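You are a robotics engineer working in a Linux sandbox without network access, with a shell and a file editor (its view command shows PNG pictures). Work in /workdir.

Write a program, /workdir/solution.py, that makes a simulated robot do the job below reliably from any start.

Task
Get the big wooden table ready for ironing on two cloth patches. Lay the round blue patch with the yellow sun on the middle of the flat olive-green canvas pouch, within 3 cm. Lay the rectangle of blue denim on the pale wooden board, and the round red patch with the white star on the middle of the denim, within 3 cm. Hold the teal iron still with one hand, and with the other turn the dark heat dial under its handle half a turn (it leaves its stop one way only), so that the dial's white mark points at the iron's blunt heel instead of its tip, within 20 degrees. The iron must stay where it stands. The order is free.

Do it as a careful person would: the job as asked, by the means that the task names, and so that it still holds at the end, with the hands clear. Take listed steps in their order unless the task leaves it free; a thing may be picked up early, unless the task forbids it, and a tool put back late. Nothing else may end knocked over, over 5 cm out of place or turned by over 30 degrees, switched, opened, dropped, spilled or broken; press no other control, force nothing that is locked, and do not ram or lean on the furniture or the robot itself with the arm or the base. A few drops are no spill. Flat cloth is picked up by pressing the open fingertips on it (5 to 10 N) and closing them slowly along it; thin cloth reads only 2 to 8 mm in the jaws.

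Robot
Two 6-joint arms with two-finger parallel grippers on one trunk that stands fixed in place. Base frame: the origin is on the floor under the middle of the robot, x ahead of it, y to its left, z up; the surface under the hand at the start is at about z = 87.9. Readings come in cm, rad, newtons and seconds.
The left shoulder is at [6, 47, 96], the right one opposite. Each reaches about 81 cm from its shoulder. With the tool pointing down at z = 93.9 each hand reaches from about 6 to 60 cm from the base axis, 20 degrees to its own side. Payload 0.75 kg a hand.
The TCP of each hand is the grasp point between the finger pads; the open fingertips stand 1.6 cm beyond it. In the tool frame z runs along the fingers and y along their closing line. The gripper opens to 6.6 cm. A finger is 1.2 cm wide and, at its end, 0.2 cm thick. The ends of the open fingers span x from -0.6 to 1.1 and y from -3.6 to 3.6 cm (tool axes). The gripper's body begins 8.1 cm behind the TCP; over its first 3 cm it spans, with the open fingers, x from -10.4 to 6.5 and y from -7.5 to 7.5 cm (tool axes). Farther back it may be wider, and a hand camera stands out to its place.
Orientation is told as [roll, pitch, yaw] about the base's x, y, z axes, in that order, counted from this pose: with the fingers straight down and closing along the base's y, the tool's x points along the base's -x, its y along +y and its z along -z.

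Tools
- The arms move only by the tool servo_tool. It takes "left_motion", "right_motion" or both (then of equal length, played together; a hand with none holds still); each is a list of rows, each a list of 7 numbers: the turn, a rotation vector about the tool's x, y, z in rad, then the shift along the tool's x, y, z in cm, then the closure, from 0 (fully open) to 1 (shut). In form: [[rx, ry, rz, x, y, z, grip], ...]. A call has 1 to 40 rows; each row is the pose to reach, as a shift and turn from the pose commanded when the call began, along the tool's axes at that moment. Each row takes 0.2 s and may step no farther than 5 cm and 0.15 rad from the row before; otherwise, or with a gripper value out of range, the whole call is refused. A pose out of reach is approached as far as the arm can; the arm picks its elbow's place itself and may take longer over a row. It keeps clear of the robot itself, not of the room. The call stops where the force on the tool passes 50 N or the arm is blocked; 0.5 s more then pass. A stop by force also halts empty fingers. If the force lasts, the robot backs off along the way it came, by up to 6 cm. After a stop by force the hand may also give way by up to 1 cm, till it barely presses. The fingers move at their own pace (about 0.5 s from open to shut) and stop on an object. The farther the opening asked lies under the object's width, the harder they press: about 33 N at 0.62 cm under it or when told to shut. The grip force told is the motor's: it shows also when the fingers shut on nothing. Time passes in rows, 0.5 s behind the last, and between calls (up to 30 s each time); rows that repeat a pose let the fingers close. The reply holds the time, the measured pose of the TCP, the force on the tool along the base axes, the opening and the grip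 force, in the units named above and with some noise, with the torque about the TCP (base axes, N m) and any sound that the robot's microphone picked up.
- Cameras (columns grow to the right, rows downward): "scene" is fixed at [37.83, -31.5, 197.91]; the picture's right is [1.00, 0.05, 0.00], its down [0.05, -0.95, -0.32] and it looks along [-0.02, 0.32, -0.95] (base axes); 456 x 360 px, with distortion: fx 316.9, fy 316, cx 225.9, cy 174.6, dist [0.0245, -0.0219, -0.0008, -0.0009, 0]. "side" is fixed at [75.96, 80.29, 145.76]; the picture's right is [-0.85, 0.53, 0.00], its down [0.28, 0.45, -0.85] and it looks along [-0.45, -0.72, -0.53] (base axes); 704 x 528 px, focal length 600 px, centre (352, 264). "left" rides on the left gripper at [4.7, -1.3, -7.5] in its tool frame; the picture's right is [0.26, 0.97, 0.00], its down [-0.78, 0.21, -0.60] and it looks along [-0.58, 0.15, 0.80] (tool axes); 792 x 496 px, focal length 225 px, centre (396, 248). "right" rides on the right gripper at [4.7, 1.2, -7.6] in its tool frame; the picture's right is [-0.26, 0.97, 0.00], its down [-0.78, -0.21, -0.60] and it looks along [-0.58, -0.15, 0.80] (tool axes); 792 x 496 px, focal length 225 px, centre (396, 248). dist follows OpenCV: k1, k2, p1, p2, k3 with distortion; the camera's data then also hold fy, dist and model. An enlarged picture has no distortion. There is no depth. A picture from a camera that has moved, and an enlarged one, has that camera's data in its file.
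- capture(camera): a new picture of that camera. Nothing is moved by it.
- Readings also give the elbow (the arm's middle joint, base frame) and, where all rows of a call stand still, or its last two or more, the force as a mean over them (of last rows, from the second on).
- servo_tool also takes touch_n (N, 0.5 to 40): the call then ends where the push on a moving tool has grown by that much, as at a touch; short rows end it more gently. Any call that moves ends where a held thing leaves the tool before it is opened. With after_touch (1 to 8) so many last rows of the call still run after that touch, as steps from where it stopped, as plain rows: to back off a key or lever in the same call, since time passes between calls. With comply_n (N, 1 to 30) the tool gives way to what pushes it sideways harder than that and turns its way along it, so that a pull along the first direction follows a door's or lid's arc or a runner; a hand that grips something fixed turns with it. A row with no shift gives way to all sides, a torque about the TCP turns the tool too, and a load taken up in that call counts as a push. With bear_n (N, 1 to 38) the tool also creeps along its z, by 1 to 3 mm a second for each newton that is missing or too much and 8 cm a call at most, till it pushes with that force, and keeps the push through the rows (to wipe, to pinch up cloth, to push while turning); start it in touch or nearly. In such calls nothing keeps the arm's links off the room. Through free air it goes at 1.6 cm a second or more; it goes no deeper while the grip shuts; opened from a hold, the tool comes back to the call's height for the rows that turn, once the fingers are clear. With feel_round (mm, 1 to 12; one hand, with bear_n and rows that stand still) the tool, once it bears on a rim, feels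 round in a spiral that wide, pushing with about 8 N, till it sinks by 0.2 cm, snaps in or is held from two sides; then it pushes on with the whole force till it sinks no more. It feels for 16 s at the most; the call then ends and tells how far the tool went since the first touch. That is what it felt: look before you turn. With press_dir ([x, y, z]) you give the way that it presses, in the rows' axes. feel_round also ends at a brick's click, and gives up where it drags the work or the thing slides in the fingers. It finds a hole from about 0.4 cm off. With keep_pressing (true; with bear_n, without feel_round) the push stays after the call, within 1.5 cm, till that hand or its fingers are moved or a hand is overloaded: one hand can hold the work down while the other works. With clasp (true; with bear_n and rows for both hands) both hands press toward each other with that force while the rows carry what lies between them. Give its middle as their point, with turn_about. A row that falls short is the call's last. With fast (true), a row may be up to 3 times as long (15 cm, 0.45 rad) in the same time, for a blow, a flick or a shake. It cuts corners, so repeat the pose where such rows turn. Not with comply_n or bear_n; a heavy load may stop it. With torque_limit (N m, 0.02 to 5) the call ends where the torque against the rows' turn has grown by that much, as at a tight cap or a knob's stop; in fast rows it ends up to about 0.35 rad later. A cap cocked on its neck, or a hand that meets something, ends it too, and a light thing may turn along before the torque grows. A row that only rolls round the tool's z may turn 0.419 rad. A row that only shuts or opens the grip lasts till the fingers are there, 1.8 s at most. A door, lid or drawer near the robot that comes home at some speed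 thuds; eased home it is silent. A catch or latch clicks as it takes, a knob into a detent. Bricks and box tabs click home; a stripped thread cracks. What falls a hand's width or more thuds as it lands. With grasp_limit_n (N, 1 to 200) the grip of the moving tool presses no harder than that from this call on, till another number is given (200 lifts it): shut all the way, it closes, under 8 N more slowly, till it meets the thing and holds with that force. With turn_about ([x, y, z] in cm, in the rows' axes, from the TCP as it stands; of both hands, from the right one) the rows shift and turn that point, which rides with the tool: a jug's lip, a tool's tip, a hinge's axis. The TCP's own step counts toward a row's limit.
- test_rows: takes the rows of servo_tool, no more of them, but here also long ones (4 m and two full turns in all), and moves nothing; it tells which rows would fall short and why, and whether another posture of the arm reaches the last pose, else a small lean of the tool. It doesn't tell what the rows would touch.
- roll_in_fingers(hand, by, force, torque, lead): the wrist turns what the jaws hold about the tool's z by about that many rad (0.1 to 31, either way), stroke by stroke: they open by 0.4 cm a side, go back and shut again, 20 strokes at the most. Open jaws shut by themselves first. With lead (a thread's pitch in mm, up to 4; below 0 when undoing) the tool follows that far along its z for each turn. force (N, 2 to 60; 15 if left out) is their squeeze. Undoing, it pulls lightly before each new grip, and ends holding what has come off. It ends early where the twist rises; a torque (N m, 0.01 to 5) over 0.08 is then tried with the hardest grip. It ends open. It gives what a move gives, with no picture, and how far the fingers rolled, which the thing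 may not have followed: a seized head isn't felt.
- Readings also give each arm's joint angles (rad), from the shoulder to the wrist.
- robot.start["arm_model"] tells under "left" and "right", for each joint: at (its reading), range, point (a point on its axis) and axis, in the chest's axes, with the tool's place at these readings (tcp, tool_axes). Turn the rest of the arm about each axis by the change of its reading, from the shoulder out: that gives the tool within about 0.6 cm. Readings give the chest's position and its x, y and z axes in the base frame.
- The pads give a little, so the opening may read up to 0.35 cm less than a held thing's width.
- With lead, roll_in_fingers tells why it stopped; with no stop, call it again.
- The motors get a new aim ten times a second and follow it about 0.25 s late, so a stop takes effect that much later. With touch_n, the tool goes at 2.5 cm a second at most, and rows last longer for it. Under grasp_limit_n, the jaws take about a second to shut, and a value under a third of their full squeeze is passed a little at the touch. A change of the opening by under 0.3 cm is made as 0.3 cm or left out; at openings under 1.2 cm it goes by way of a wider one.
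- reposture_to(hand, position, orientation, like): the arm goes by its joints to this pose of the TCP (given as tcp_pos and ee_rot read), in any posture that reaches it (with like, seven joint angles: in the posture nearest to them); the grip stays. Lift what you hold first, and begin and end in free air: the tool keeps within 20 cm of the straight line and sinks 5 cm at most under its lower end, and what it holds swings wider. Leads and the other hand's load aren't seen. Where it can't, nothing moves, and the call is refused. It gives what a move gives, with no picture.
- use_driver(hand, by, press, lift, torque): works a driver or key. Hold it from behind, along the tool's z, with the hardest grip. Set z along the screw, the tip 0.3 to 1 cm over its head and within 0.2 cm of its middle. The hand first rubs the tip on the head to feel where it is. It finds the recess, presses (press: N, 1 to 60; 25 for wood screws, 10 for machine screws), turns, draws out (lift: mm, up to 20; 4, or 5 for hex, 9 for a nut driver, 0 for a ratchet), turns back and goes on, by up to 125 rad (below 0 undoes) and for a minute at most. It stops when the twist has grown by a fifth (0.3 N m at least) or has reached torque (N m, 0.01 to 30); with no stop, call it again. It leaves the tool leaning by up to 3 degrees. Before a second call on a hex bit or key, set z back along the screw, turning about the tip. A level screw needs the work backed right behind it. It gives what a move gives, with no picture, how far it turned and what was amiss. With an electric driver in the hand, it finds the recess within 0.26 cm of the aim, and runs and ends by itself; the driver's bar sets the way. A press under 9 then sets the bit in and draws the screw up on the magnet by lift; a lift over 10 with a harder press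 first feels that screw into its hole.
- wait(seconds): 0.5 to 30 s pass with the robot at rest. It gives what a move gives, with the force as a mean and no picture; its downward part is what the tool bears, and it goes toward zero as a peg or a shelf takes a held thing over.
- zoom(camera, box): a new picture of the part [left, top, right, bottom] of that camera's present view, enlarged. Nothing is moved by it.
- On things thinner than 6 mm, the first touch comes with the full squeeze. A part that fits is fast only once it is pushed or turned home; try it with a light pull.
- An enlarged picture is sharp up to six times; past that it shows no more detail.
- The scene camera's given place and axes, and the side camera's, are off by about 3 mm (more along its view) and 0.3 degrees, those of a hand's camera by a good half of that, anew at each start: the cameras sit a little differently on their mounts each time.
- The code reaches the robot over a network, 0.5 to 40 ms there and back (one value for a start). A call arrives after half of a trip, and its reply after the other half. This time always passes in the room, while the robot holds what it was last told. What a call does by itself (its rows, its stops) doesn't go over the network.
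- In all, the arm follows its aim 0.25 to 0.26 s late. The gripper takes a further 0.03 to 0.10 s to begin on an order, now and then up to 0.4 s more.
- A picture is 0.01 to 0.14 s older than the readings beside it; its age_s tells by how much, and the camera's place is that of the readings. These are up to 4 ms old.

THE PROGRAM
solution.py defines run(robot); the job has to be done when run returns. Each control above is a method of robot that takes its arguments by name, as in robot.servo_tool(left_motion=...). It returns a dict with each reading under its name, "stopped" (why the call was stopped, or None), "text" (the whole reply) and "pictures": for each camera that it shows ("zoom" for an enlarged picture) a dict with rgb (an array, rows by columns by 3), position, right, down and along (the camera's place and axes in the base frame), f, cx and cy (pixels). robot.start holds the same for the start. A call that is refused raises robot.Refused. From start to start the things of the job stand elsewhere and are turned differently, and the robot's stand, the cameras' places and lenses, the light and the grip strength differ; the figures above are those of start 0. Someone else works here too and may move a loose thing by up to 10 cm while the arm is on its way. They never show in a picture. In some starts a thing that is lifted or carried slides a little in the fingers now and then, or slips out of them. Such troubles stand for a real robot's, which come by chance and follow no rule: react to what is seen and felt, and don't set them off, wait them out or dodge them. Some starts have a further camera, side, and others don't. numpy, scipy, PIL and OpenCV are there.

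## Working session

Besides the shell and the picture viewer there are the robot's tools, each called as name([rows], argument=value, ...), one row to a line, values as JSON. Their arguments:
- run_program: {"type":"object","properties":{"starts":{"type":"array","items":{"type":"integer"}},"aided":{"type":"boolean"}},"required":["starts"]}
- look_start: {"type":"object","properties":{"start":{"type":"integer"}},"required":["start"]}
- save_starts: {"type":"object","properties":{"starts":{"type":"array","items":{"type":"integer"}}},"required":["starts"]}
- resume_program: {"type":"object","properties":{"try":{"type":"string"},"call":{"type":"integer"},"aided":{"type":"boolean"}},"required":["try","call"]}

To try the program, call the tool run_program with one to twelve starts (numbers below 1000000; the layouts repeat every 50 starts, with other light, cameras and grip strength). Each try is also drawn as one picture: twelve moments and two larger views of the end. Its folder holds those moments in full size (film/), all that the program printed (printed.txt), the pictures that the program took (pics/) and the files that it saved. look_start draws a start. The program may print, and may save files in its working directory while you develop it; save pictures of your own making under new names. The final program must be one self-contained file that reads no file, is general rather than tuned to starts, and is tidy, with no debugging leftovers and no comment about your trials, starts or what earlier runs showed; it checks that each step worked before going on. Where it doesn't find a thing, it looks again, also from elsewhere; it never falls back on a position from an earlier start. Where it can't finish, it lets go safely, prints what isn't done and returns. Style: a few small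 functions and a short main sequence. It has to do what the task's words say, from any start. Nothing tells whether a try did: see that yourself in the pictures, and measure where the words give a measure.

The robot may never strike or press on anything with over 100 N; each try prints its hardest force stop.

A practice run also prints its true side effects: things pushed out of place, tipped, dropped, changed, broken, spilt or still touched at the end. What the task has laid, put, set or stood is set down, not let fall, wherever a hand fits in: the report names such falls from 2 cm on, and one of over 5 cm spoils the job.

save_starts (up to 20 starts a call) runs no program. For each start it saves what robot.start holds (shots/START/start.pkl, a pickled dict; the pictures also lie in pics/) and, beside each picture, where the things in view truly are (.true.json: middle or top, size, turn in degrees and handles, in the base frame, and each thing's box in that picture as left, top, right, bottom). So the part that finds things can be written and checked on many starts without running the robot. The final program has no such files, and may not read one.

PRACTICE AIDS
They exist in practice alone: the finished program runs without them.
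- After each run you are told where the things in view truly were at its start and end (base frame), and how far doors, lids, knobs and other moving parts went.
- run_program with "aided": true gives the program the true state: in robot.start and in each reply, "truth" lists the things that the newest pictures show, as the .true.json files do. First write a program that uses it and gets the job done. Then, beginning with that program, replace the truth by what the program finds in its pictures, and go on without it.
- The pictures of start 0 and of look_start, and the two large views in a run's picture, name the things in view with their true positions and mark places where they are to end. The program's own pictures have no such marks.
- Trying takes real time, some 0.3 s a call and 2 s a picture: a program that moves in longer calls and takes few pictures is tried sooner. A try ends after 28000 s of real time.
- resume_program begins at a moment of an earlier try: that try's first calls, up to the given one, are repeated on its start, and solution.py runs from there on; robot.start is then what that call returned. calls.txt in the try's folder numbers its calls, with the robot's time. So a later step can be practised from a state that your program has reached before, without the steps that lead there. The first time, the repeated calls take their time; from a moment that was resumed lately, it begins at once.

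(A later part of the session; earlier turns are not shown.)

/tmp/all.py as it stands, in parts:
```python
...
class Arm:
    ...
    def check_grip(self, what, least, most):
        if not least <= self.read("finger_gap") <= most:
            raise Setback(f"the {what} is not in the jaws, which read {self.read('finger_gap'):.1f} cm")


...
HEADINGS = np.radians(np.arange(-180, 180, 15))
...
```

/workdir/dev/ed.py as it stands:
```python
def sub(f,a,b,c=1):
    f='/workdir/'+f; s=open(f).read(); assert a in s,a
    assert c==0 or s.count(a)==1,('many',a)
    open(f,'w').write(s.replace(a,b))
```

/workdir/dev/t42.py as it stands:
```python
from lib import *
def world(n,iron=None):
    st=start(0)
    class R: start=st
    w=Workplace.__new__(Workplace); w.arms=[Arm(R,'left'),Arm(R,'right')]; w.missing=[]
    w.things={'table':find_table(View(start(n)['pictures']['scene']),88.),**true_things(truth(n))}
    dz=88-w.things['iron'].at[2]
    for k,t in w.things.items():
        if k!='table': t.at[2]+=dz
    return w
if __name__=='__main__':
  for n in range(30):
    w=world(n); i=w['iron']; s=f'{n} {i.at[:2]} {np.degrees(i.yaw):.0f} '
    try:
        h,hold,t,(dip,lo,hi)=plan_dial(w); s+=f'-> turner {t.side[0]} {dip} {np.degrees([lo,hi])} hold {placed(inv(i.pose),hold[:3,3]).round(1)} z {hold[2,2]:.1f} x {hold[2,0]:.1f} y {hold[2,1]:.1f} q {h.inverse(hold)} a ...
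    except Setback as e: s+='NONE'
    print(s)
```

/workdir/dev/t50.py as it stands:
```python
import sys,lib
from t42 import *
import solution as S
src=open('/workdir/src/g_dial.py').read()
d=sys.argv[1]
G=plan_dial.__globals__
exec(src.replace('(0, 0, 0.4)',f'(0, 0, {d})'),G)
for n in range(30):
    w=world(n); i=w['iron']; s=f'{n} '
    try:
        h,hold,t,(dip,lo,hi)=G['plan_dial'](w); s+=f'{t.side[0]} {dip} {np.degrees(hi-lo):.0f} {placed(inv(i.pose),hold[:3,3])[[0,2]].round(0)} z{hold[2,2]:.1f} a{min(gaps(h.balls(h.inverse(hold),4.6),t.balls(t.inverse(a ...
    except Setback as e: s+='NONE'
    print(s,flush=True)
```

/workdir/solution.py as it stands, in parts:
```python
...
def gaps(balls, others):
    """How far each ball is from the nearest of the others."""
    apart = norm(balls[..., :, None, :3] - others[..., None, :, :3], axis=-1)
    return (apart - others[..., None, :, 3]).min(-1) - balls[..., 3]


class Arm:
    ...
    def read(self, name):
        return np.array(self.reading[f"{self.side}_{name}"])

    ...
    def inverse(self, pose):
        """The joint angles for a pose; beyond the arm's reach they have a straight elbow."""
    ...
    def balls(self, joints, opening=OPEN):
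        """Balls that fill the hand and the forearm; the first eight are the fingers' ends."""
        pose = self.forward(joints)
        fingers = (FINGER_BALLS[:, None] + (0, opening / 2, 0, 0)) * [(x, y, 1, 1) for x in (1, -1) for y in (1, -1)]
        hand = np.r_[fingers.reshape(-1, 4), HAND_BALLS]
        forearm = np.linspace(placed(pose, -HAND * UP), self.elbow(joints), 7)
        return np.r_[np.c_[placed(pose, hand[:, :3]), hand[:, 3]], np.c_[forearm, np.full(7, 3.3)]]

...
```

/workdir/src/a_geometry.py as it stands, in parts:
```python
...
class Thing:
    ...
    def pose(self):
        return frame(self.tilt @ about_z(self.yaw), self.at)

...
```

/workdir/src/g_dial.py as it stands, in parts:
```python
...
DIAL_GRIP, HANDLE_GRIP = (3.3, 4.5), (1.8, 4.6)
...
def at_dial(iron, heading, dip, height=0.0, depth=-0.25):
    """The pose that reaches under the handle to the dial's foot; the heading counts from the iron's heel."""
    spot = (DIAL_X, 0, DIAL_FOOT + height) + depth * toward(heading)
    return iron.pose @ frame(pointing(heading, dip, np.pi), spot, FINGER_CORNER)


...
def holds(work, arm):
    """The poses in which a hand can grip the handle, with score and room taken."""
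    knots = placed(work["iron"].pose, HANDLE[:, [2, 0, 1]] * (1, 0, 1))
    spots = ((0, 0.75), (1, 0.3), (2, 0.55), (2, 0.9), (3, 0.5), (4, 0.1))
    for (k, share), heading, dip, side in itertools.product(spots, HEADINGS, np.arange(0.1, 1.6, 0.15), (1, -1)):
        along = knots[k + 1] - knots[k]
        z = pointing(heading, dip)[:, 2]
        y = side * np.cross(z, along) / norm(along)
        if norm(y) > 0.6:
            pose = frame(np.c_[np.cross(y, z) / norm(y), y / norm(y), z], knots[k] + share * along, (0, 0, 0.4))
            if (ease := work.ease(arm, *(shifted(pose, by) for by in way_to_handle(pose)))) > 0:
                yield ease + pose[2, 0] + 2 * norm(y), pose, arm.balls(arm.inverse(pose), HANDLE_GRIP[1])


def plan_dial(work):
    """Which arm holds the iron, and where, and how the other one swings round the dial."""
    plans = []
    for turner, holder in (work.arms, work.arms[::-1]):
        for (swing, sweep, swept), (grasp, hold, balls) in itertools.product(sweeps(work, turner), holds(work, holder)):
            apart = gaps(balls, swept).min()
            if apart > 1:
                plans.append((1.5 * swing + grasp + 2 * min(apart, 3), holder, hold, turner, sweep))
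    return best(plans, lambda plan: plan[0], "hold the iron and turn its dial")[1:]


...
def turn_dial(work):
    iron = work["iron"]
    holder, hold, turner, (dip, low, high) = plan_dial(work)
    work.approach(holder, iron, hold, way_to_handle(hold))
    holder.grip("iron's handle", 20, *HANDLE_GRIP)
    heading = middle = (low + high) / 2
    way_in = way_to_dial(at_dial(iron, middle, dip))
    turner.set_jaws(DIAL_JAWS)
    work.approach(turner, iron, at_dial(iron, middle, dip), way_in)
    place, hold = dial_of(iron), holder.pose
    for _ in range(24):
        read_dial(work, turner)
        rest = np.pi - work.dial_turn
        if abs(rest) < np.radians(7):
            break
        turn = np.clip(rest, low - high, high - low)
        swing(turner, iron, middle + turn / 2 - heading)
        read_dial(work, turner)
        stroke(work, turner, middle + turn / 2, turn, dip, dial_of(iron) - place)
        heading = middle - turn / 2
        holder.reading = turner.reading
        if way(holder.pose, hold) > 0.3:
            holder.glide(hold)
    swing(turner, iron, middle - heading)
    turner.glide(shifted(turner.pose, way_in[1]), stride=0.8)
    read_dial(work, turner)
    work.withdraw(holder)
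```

```bash
cd /workdir; python3 - <<'E'
import sys; sys.path.insert(0,'dev')
from ed import sub
f='src/g_dial.py'
sub(f,'''    spots = ((0, 0.75), (1, 0.3), (2, 0.55), (2, 0.9), (3, 0.5), (4, 0.1))
    for (k, share), heading, dip, side in itertools.product(spots, HEADINGS, np.arange(0.1, 1.6, 0.15), (1, -1)):
        along = knots[k + 1] - knots[k]
''','''    spots = ((0, 0.75), (1, 0.3), (2, 0.55), (2, 0.9), (3, 0.5), (4, 0.1))
    for (k, share), heading, dip, side in itertools.product(spots, HEADINGS, np.arange(0.1, 1.6, 0.15), (1, -1)):
        along = knots[k + 1] - knots[k]
        in_jaws = (0, 0, -0.1 if k == 2 else 0.4)  # the thin top bar goes in deeper
''')
sub(f,"knots[k] + share * along, (0, 0, 0.4))","knots[k] + share * along, in_jaws)")
sub(f,'''        holder.reading = turner.reading
''','''        holder.reading = turner.reading
        holder.check_grip("iron's handle", *HANDLE_GRIP)
''')
E
cd dev; OMP_NUM_THREADS=1 python3 t50.py 0.4 > /tmp/b.txt; diff /tmp/a.txt /tmp/b.txt; cd ..; dev/mk m19
```

```text
2c2
< 1 r 0.34 30 [ 3. 13.] z-0.8 a2.3
---
> 1 r 0.34 30 [-6. 10.] z-0.4 a1.7
15c15
< 14 r 0.34 32 [ 3. 13.] z-0.8 a2.4
---
> 14 r 0.34 32 [-6. 10.] z-0.4 a1.7
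20c20
< 19 r 0.34 17 [ 7. 13.] z-0.4 a2.7
---
> 19 r 0.34 17 [-6. 10.] z-0.4 a1.7
26c26
< 25 l 0.34 32 [ 3. 13.] z-0.8 a2.3
---
> 25 l 0.34 32 [-6. 10.] z-0.8 a2.2
1370 solution.py
```

run_program(starts=[401,451,414,464,419,469,425,475], aided=true)

```text
start 401: the program ran to its end; ended at 262 s after 140 calls; force stops 0; side effects: none; picture: runs/081_start401/film.png
truly, at the start (base frame, cm): iron-on patch middle [38.5, 37.0, 88.7], turned 4.0 degrees; stiff canvas pouch middle [55.0, 40.5, 89.5], turned 42.0 degrees; stiffened denim cuff middle [32.6, -41.9, 88.7], turned 114.0 degrees; sanded sign board middle [50.7, -30.8, 89.5], turned 81.0 degrees; sew-on patch middle [34.9, -8.7, 88.7], turned -23.0 degrees; iron middle [48.3, 6.0, 96.1], turned -15.0 degrees; iron heat dial middle [49.7, 5.7, 96.4], turned to 0.0 degrees (shut 0.0, open 270.0)
truly, at the end (base frame, cm): iron-on patch middle [38.5, 37.0, 88.7], turned 4.0 degrees; stiff canvas pouch middle [55.0, 40.5, 89.5], turned 42.0 degrees; stiffened denim cuff middle [32.6, -41.9, 88.7], turned 114.0 degrees; sanded sign board middle [50.7, -30.8, 89.5], turned 81.0 degrees; sew-on patch middle [34.9, -8.7, 88.7], turned -23.0 degrees; iron middle [48.2, 5.9, 96.1], turned -14.0 degrees; iron heat dial middle [49.6, 5.6, 96.4], turned to 179.8 degrees (shut 0.0, open 270.0)
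truly, parts that move: iron heat dial turns from 0 (shut) to 270 (open) degrees: 0 at the start, 0 to 182.1 on the way, 179.8 at the end; bobbin winder power switch turns from 0 (shut) to 90 (open) degrees: 0 at the start, 0 to 0 on the way, 0 at the end; bobbin winder start button slides from 0 (shut) to 4 (open) mm: -0 at the start, -0 to -0 on the way, -0 at the end; yarn winder crank turns from 0 (shut) to 360 (open) degrees: 0 at the start, 0 to 0 on the way, 0 at the end; yarn winder spindle turns from 0 (shut) to 360 (open) degrees: 0 at the start, 0 to 0 on the way, 0 at the end
The table is ready for ironing.

start 451: the program ran to its end; ended at 255 s after 140 calls; force stops 0; side effects: none; picture: runs/081_start451/film.png
truly, at the start (base frame, cm): iron-on patch middle [38.5, 37.0, 88.7], turned 4.0 degrees; stiff canvas pouch middle [55.0, 40.5, 89.5], turned 42.0 degrees; stiffened denim cuff middle [32.6, -41.9, 88.7], turned 114.0 degrees; sanded sign board middle [50.7, -30.7, 89.5], turned 81.0 degrees; sew-on patch middle [34.9, -8.7, 88.7], turned -23.0 degrees; iron middle [48.3, 6.0, 96.1], turned -15.0 degrees; iron heat dial middle [49.7, 5.7, 96.4], turned to 0.0 degrees (shut 0.0, open 270.0); yarn core middle [66.9, -47.0, 91.0], turned -93.0 degrees; yarn core middle [66.5, -53.0, 91.0], turned -93.0 degrees
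truly, at the end (base frame, cm): iron-on patch middle [38.5, 37.0, 88.7], turned 4.0 degrees; stiff canvas pouch middle [55.0, 40.5, 89.5], turned 42.0 degrees; stiffened denim cuff middle [32.6, -41.9, 88.7], turned 114.0 degrees; sanded sign board middle [50.7, -30.7, 89.5], turned 81.0 degrees; sew-on patch middle [34.9, -8.7, 88.7], turned -23.0 degrees; iron middle [48.2, 5.9, 96.1], turned -16.0 degrees; iron heat dial middle [49.7, 5.5, 96.4], turned to 179.9 degrees (shut 0.0, open 270.0)
truly, parts that move: iron heat dial turns from 0 (shut) to 270 (open) degrees: 0 at the start, 0 to 181.5 on the way, 179.9 at the end; bobbin winder power switch turns from 0 (shut) to 90 (open) degrees: 0 at the start, 0 to 0 on the way, 0 at the end; bobbin winder start button slides from 0 (shut) to 4 (open) mm: -0 at the start, -0 to -0 on the way, -0 at the end; yarn winder crank turns from 0 (shut) to 360 (open) degrees: 0 at the start, 0 to 0 on the way, 0 at the end; yarn winder spindle turns from 0 (shut) to 360 (open) degrees: 0 at the start, 0 to 0 on the way, 0 at the end
The table is ready for ironing.

start 414: the program ran to its end; ended at 256 s after 140 calls; force stops 0; side effects: none; picture: runs/081_start414/film.png
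truly, at the start (base frame, cm): iron-on patch middle [35.1, 35.3, 87.7], turned 109.0 degrees; stiff canvas pouch middle [39.4, 49.6, 88.6], turned -113.0 degrees; stiffened denim cuff middle [27.0, -27.1, 87.7], turned -179.0 degrees; sanded sign board middle [44.9, -17.9, 88.6], turned -95.0 degrees; sew-on patch middle [29.2, -11.4, 87.7], turned -72.0 degrees; iron middle [38.0, 11.5, 95.2], turned -62.0 degrees; iron heat dial middle [38.7, 10.2, 95.5], turned to 0.0 degrees (shut 0.0, open 270.0); thread cone middle [58.3, -48.2, 93.3], turned -145.0 degrees; yarn core middle [56.9, -41.1, 90.1], turned -95.0 degrees; yarn core middle [57.4, -35.1, 90.1], turned -95.0 degrees; yarn core middle [58.0, -29.1, 90.1], turned -95.0 degrees; thread cone middle [63.0, 16.6, 93.3], turned 109.0 degrees; thread cone middle [62.2, 7.6, 93.3], turned 22.0 degrees; wound bobbin middle [62.9, 26.0, 88.5], turned -95.0 degrees
truly, at the end (base frame, cm): iron-on patch middle [35.1, 35.3, 87.7], turned 109.0 degrees; stiff canvas pouch middle [39.4, 49.6, 88.6], turned -113.0 degrees; stiffened denim cuff middle [27.0, -27.1, 87.7], turned -179.0 degrees; sanded sign board middle [44.9, -17.9, 88.6], turned -95.0 degrees; sew-on patch middle [29.2, -11.4, 87.7], turned -72.0 degrees; iron middle [38.1, 11.7, 95.2], turned -60.0 degrees; iron heat dial middle [38.8, 10.4, 95.5], turned to 180.2 degrees (shut 0.0, open 270.0)
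truly, parts that move: iron heat dial turns from 0 (shut) to 270 (open) degrees: 0 at the start, 0 to 180.5 on the way, 180.2 at the end; yarn winder crank turns from 0 (shut) to 360 (open) degrees: 0 at the start, 0 to 0 on the way, 0 at the end; arbor press ram slides from 0 (shut) to 61 (open) mm: -0 at the start, -0 to -0 on the way, -0 at the end
The table is ready for ironing.

start 464: the program ran to its end; ended at 244 s after 128 calls; force stops 0; side effects: none; picture: runs/081_start464/film.png
truly, at the start (base frame, cm): iron-on patch middle [35.1, 35.3, 87.7], turned 109.0 degrees; stiff canvas pouch middle [39.4, 49.6, 88.6], turned -113.0 degrees; stiffened denim cuff middle [27.0, -27.1, 87.7], turned -179.0 degrees; sanded sign board middle [44.9, -17.9, 88.6], turned -95.0 degrees; sew-on patch middle [29.2, -11.4, 87.7], turned -72.0 degrees; iron middle [38.0, 11.5, 95.2], turned -62.0 degrees; iron heat dial middle [38.7, 10.2, 95.5], turned to 0.0 degrees (shut 0.0, open 270.0); thread cone middle [58.3, -48.2, 93.3], turned -145.0 degrees; yarn core middle [56.9, -41.1, 90.1], turned -95.0 degrees; yarn core middle [57.4, -35.1, 90.1], turned -95.0 degrees; yarn core middle [58.0, -29.1, 90.1], turned -95.0 degrees
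truly, at the end (base frame, cm): iron-on patch middle [35.1, 35.3, 87.7], turned 109.0 degrees; stiff canvas pouch middle [39.4, 49.6, 88.6], turned -113.0 degrees; stiffened denim cuff middle [27.0, -27.1, 87.7], turned -179.0 degrees; sanded sign board middle [44.9, -17.9, 88.6], turned -95.0 degrees; sew-on patch middle [29.2, -11.4, 87.7], turned -72.0 degrees; iron middle [38.3, 12.0, 95.2], turned -60.0 degrees; iron heat dial middle [39.1, 10.7, 95.5], turned to 180.1 degrees (shut 0.0, open 270.0)
truly, parts that move: iron heat dial turns from 0 (shut) to 270 (open) degrees: 0 at the start, 0 to 180.1 on the way, 180.1 at the end; yarn winder crank turns from 0 (shut) to 360 (open) degrees: 0 at the start, 0 to 0 on the way, 0 at the end; arbor press ram slides from 0 (shut) to 61 (open) mm: -0 at the start, -0 to -0 on the way, -0 at the end
The table is ready for ironing.

start 419: the program ran to its end; ended at 336 s after 195 calls; force stops 0; side effects: none; picture: runs/081_start419/film.png
truly, at the start (base frame, cm): iron-on patch middle [38.9, 47.8, 87.7], turned -143.0 degrees; stiff canvas pouch middle [47.4, 35.2, 88.6], turned -174.0 degrees; stiffened denim cuff middle [36.7, -26.7, 87.7], turned -16.0 degrees; sanded sign board middle [51.1, -21.7, 88.6], turned -91.0 degrees; sew-on patch middle [34.1, -12.3, 87.7], turned 93.0 degrees; iron middle [43.8, 6.5, 95.1], turned -40.0 degrees; iron heat dial middle [44.9, 5.6, 95.5], turned to 0.0 degrees (shut 0.0, open 270.0); yarn core middle [64.9, -43.9, 90.1], turned -91.0 degrees; thread cone middle [66.8, -50.9, 93.3], turned -141.0 degrees; yarn core middle [65.0, -37.9, 90.1], turned -91.0 degrees
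truly, at the end (base frame, cm): iron-on patch middle [38.9, 47.8, 87.7], turned -143.0 degrees; stiff canvas pouch middle [47.4, 35.2, 88.6], turned -174.0 degrees; stiffened denim cuff middle [36.7, -26.7, 87.7], turned -16.0 degrees; sanded sign board middle [51.1, -21.7, 88.6], turned -91.0 degrees; sew-on patch middle [34.1, -12.3, 87.7], turned 93.0 degrees; iron middle [43.6, 6.8, 95.1], turned -41.0 degrees; iron heat dial middle [44.7, 5.8, 95.5], turned to 180.2 degrees (shut 0.0, open 270.0)
truly, parts that move: iron heat dial turns from 0 (shut) to 270 (open) degrees: 0 at the start, 0 to 180.5 on the way, 180.2 at the end
The table is ready for ironing.

start 469: the program ran to its end; ended at 331 s after 194 calls; force stops 0; side effects: none; picture: runs/081_start469/film.png
truly, at the start (base frame, cm): iron-on patch middle [38.9, 47.8, 87.7], turned -143.0 degrees; stiff canvas pouch middle [47.4, 35.2, 88.6], turned -174.0 degrees; stiffened denim cuff middle [36.7, -26.7, 87.7], turned -16.0 degrees; sanded sign board middle [51.1, -21.7, 88.6], turned -91.0 degrees; sew-on patch middle [34.1, -12.3, 87.7], turned 93.0 degrees; iron middle [43.8, 6.5, 95.1], turned -40.0 degrees; iron heat dial middle [44.9, 5.6, 95.5], turned to 0.0 degrees (shut 0.0, open 270.0); yarn core middle [64.9, -43.9, 90.1], turned -91.0 degrees; thread cone middle [66.8, -50.9, 93.3], turned -141.0 degrees; yarn core middle [65.0, -37.9, 90.1], turned -91.0 degrees
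truly, at the end (base frame, cm): iron-on patch middle [38.9, 47.8, 87.7], turned -143.0 degrees; stiff canvas pouch middle [47.4, 35.2, 88.6], turned -174.0 degrees; stiffened denim cuff middle [36.7, -26.7, 87.7], turned -16.0 degrees; sanded sign board middle [51.1, -21.7, 88.6], turned -91.0 degrees; sew-on patch middle [34.1, -12.3, 87.7], turned 93.0 degrees; iron middle [43.7, 7.3, 95.1], turned -39.0 degrees; iron heat dial middle [44.8, 6.3, 95.5], turned to 179.7 degrees (shut 0.0, open 270.0)
truly, parts that move: iron heat dial turns from 0 (shut) to 270 (open) degrees: 0 at the start, 0 to 179.7 on the way, 179.7 at the end
The table is ready for ironing.

start 425: the program ran to its end; ended at 241 s after 132 calls; force stops 0; side effects: none; picture: runs/081_start425/film.png
truly, at the start (base frame, cm): iron-on patch middle [36.1, 32.0, 88.8], turned 63.0 degrees; stiff canvas pouch middle [47.6, 39.0, 89.6], turned 87.0 degrees; stiffened denim cuff middle [38.4, -38.4, 88.8], turned -87.0 degrees; sanded sign board middle [53.4, -25.8, 89.6], turned 98.0 degrees; sew-on patch middle [33.3, -15.8, 88.8], turned 132.0 degrees; iron middle [44.4, 5.1, 96.2], turned 20.0 degrees; iron heat dial middle [45.8, 5.6, 96.5], turned to 0.0 degrees (shut 0.0, open 270.0)
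truly, at the end (base frame, cm): iron-on patch middle [36.1, 32.0, 88.8], turned 63.0 degrees; stiff canvas pouch middle [47.6, 39.0, 89.6], turned 87.0 degrees; stiffened denim cuff middle [38.4, -38.4, 88.8], turned -87.0 degrees; sanded sign board middle [53.4, -25.8, 89.6], turned 98.0 degrees; sew-on patch middle [33.3, -15.8, 88.8], turned 132.0 degrees; iron middle [44.3, 5.3, 96.2], turned 19.0 degrees; iron heat dial middle [45.7, 5.8, 96.5], turned to 180.1 degrees (shut 0.0, open 270.0)
truly, parts that move: iron heat dial turns from 0 (shut) to 270 (open) degrees: 0 at the start, 0 to 181.2 on the way, 180.1 at the end; yarn winder crank turns from 0 (shut) to 360 (open) degrees: 0 at the start, 0 to 0 on the way, 0 at the end; bobbin winder power switch turns from 0 (shut) to 90 (open) degrees: 0 at the start, 0 to 0 on the way, 0 at the end; bobbin winder start button slides from 0 (shut) to 4 (open) mm: -0 at the start, -0 to -0 on the way, -0 at the end
The table is ready for ironing.

start 475: the program ran to its end; ended at 246 s after 139 calls; force stops 0; side effects: none; picture: runs/081_start475/film.png
truly, at the start (base frame, cm): iron-on patch middle [36.1, 32.0, 88.8], turned 63.0 degrees; stiff canvas pouch middle [47.6, 39.0, 89.6], turned 87.0 degrees; stiffened denim cuff middle [38.4, -38.4, 88.8], turned -87.0 degrees; sanded sign board middle [53.4, -25.8, 89.6], turned 98.0 degrees; sew-on patch middle [33.3, -15.8, 88.8], turned 132.0 degrees; iron middle [44.4, 5.1, 96.2], turned 20.0 degrees; iron heat dial middle [45.8, 5.6, 96.5], turned to 0.0 degrees (shut 0.0, open 270.0)
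truly, at the end (base frame, cm): iron-on patch middle [36.1, 32.0, 88.8], turned 63.0 degrees; stiff canvas pouch middle [47.6, 39.0, 89.6], turned 87.0 degrees; stiffened denim cuff middle [38.4, -38.4, 88.8], turned -87.0 degrees; sanded sign board middle [53.4, -25.8, 89.6], turned 98.0 degrees; sew-on patch middle [33.3, -15.8, 88.8], turned 132.0 degrees; iron middle [44.4, 4.7, 96.2], turned 16.0 degrees; iron heat dial middle [45.8, 5.1, 96.5], turned to 179.9 degrees (shut 0.0, open 270.0)
truly, parts that move: iron heat dial turns from 0 (shut) to 270 (open) degrees: 0 at the start, 0 to 181.9 on the way, 179.9 at the end; yarn winder crank turns from 0 (shut) to 360 (open) degrees: 0 at the start, 0 to 0 on the way, 0 at the end; bobbin winder power switch turns from 0 (shut) to 90 (open) degrees: 0 at the start, 0 to 0 on the way, 0 at the end; bobbin winder start button slides from 0 (shut) to 4 (open) mm: -0 at the start, -0 to -0 on the way, -0 at the end
The table is ready for ironing.
```

```bash
cd /workdir; grep -H "set_jaws<grip<turn_dial" runs/081_start*/log.txt | sed -E 's/  +/ /g; s/set_jaws.*F \[[^]]*\]//' | cut -c1-130; cat > dev/t51.py <<'E'
from t42 import *
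src=open('/workdir/src/g_dial.py').read()
G=plan_dial.__globals__
for d in ('0.4','-0.1'):
    exec(src.replace('-0.1 if k == 2',d+' if k == 2').replace('((0, 0.75), (1, 0.3), (2, 0.55), (2, 0.9), (3, 0.5), (4, 0.1))','((2, 0.55), (2, 0.9))'),G)
    s=d+': '
    for n in (1,5,7,9,11,14,19,22,24,25):
        w=world(n); i=w['iron']
        try:
            h,hold,t,(dip,lo,hi)=G['plan_dial'](w); s+=f'{n}:{np.degrees(hi-lo):.0f}/a{min(gaps(h.balls(h.inverse(hold),4.6),t.balls(t.inverse(at_dial(i,k,dip)),5.3)).min() for k in (lo,hi)):.1f} '
        except Setback as e: s+=f'{n}:NONE '
    print(s)
E
cd dev; python3 t51.py; cd ..; dev/mk m19; sed -i 's/spots = ((0, 0.75), (1, 0.3), (2, 0.55), (2, 0.9), (3, 0.5), (4, 0.1))/spots = ((2, 0.55), (2, 0.9))/' solution.py
```

```text
runs/081_start401/log.txt:28 80.3 l  gap 3.53 20.2 
runs/081_start414/log.txt:23 67.2 l  gap 3.36 19.0 
runs/081_start419/log.txt:23 51.9 l  gap 3.41 20.2 
runs/081_start425/log.txt:22 49.5 r  gap 3.51 19.5 
runs/081_start451/log.txt:22 64.1 l  gap 3.54 17.7 
runs/081_start464/log.txt:23 69.8 l  gap 3.34 19.1 
runs/081_start469/log.txt:22 48.5 l  gap 3.38 19.6 
runs/081_start475/log.txt:23 50.7 r  gap 3.38 19.5 
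0.4: 1:30/a2.3 5:32/a1.6 7:32/a2.0 9:32/a1.3 11:32/a2.2 14:32/a2.4 19:17/a2.7 22:32/a1.1 24:NONE 25:32/a2.3 
-0.1: 1:30/a1.8 5:32/a1.1 7:32/a1.6 9:32/a1.2 11:32/a1.7 14:32/a1.9 19:17/a2.5 22:NONE 24:NONE 25:32/a1.8 
1370 solution.py
```

run_program(starts=[401,414,425], aided=true)

```text
start 401: the program ran to its end; ended at 244 s after 137 calls; force stops 0; side effects: none; picture: runs/082_start401/film.png
truly, at the start (base frame, cm): iron-on patch middle [38.5, 37.0, 88.7], turned 4.0 degrees; stiff canvas pouch middle [55.0, 40.5, 89.5], turned 42.0 degrees; stiffened denim cuff middle [32.6, -41.9, 88.7], turned 114.0 degrees; sanded sign board middle [50.7, -30.8, 89.5], turned 81.0 degrees; sew-on patch middle [34.9, -8.7, 88.7], turned -23.0 degrees; iron middle [48.3, 6.0, 96.1], turned -15.0 degrees; iron heat dial middle [49.7, 5.7, 96.4], turned to 0.0 degrees (shut 0.0, open 270.0)
truly, at the end (base frame, cm): iron-on patch middle [38.5, 37.0, 88.7], turned 4.0 degrees; stiff canvas pouch middle [55.0, 40.5, 89.5], turned 42.0 degrees; stiffened denim cuff middle [32.6, -41.9, 88.7], turned 114.0 degrees; sanded sign board middle [50.7, -30.8, 89.5], turned 81.0 degrees; sew-on patch middle [34.9, -8.7, 88.7], turned -23.0 degrees; iron middle [48.3, 6.1, 96.1], turned -15.0 degrees; iron heat dial middle [49.7, 5.7, 96.4], turned to 179.8 degrees (shut 0.0, open 270.0)
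truly, parts that move: iron heat dial turns from 0 (shut) to 270 (open) degrees: 0 at the start, 0 to 181.8 on the way, 179.8 at the end; foil press ram slides from 0 (shut) to 61 (open) mm: -0 at the start, -0 to -0 on the way, -0 at the end; bobbin winder start button slides from 0 (shut) to 4 (open) mm: -0 at the start, -0 to -0 on the way, -0 at the end; bobbin winder power switch turns from 0 (shut) to 90 (open) degrees: 0 at the start, 0 to 0 on the way, 0 at the end; yarn winder crank turns from 0 (shut) to 360 (open) degrees: 0 at the start, 0 to 0 on the way, 0 at the end; yarn winder spindle turns from 0 (shut) to 360 (open) degrees: 0 at the start, 0 to 0 on the way, 0 at the end
The table is ready for ironing.

start 414: the program ran to its end; ended at 241 s after 136 calls; force stops 0; side effects: none; picture: runs/082_start414/film.png
truly, at the start (base frame, cm): iron-on patch middle [35.1, 35.3, 87.7], turned 109.0 degrees; stiff canvas pouch middle [39.4, 49.6, 88.6], turned -113.0 degrees; stiffened denim cuff middle [27.0, -27.1, 87.7], turned -179.0 degrees; sanded sign board middle [44.9, -17.9, 88.6], turned -95.0 degrees; sew-on patch middle [29.2, -11.4, 87.7], turned -72.0 degrees; iron middle [38.0, 11.5, 95.2], turned -62.0 degrees; iron heat dial middle [38.7, 10.2, 95.5], turned to 0.0 degrees (shut 0.0, open 270.0); thread cone middle [58.3, -48.2, 93.3], turned -145.0 degrees; yarn core middle [56.9, -41.1, 90.1], turned -95.0 degrees; yarn core middle [57.4, -35.1, 90.1], turned -95.0 degrees; yarn core middle [58.0, -29.1, 90.1], turned -95.0 degrees; thread cone middle [63.0, 16.6, 93.3], turned 109.0 degrees; thread cone middle [62.2, 7.6, 93.3], turned 22.0 degrees; wound bobbin middle [62.9, 26.0, 88.5], turned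 -95.0 degrees
truly, at the end (base frame, cm): iron-on patch middle [35.1, 35.3, 87.7], turned 109.0 degrees; stiff canvas pouch middle [39.4, 49.6, 88.6], turned -113.0 degrees; stiffened denim cuff middle [27.0, -27.1, 87.7], turned -179.0 degrees; sanded sign board middle [44.9, -17.9, 88.6], turned -95.0 degrees; sew-on patch middle [29.2, -11.4, 87.7], turned -72.0 degrees; iron middle [37.9, 11.4, 95.2], turned -63.0 degrees; iron heat dial middle [38.6, 10.1, 95.5], turned to 180.3 degrees (shut 0.0, open 270.0)
truly, parts that move: iron heat dial turns from 0 (shut) to 270 (open) degrees: 0 at the start, 0 to 180.7 on the way, 180.3 at the end; yarn winder crank turns from 0 (shut) to 360 (open) degrees: 0 at the start, 0 to 0 on the way, 0 at the end; arbor press ram slides from 0 (shut) to 61 (open) mm: -0 at the start, -0 to -0 on the way, -0 at the end
The table is ready for ironing.

start 425: the program ran to its end; ended at 244 s after 137 calls; force stops 0; side effects: none; picture: runs/082_start425/film.png
truly, at the start (base frame, cm): iron-on patch middle [36.1, 32.0, 88.8], turned 63.0 degrees; stiff canvas pouch middle [47.6, 39.0, 89.6], turned 87.0 degrees; stiffened denim cuff middle [38.4, -38.4, 88.8], turned -87.0 degrees; sanded sign board middle [53.4, -25.8, 89.6], turned 98.0 degrees; sew-on patch middle [33.3, -15.8, 88.8], turned 132.0 degrees; iron middle [44.4, 5.1, 96.2], turned 20.0 degrees; iron heat dial middle [45.8, 5.6, 96.5], turned to 0.0 degrees (shut 0.0, open 270.0)
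truly, at the end (base frame, cm): iron-on patch middle [36.1, 32.0, 88.8], turned 63.0 degrees; stiff canvas pouch middle [47.6, 39.0, 89.6], turned 87.0 degrees; stiffened denim cuff middle [38.4, -38.4, 88.8], turned -87.0 degrees; sanded sign board middle [53.4, -25.8, 89.6], turned 98.0 degrees; sew-on patch middle [33.3, -15.8, 88.8], turned 132.0 degrees; iron middle [44.3, 5.1, 96.2], turned 20.0 degrees; iron heat dial middle [45.7, 5.7, 96.5], turned to 180.2 degrees (shut 0.0, open 270.0)
truly, parts that move: iron heat dial turns from 0 (shut) to 270 (open) degrees: 0 at the start, 0 to 180.6 on the way, 180.2 at the end; yarn winder crank turns from 0 (shut) to 360 (open) degrees: 0 at the start, 0 to 0 on the way, 0 at the end; bobbin winder start button slides from 0 (shut) to 4 (open) mm: -0 at the start, -0 to -0 on the way, -0 at the end
The table is ready for ironing.
```

```bash
cd /workdir; grep -H "set_jaws<grip<turn_dial" runs/082_start*/log.txt | sed -E 's/  +/ /g; s/set_jaws.*F \[[^]]*\]//'; python3 - <<'E'
import sys; sys.path.insert(0,'dev')
from ed import sub
f='src/g_dial.py'
sub(f,'''        in_jaws = (0, 0, -0.1 if k == 2 else 0.4)  # the thin top bar goes in deeper
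''','''        depth, steadiness = (-0.1, 1.6) if k == 2 else (0.4, 0)  # the top bar is thinner, and right over the dial
''')
sub(f,"knots[k] + share * along, in_jaws)","knots[k] + share * along, (0, 0, depth))")
sub(f,"yield ease + pose[2, 0] + 2 * norm(y), pose,","yield ease + steadiness + pose[2, 0] + 2 * norm(y), pose,")
E
awk 'length > 120' src/*.py; cd dev; OMP_NUM_THREADS=1 python3 t50.py 0.4 > /tmp/b.txt; diff /tmp/a.txt /tmp/b.txt | grep '^[<>]'; cd ..; dev/mk
```

```text
runs/082_start401/log.txt:27 66.0 l  gap 2.94 20.4 
runs/082_start414/log.txt:24 55.6 l  gap 2.88 19.7 
runs/082_start425/log.txt:25 46.9 r  gap 2.93 20.0 
< 1 r 0.34 30 [ 3. 13.] z-0.8 a2.3
> 1 r 0.34 30 [ 3. 13.] z-0.8 a1.8
< 14 r 0.34 32 [ 3. 13.] z-0.8 a2.4
> 14 r 0.34 32 [ 3. 13.] z-0.8 a1.9
< 19 r 0.34 17 [ 7. 13.] z-0.4 a2.7
> 19 r 0.34 17 [ 7. 13.] z-0.4 a2.5
< 25 l 0.34 32 [ 3. 13.] z-0.8 a2.3
> 25 l 0.34 32 [ 3. 13.] z-0.8 a1.8
1279 solution.py
```

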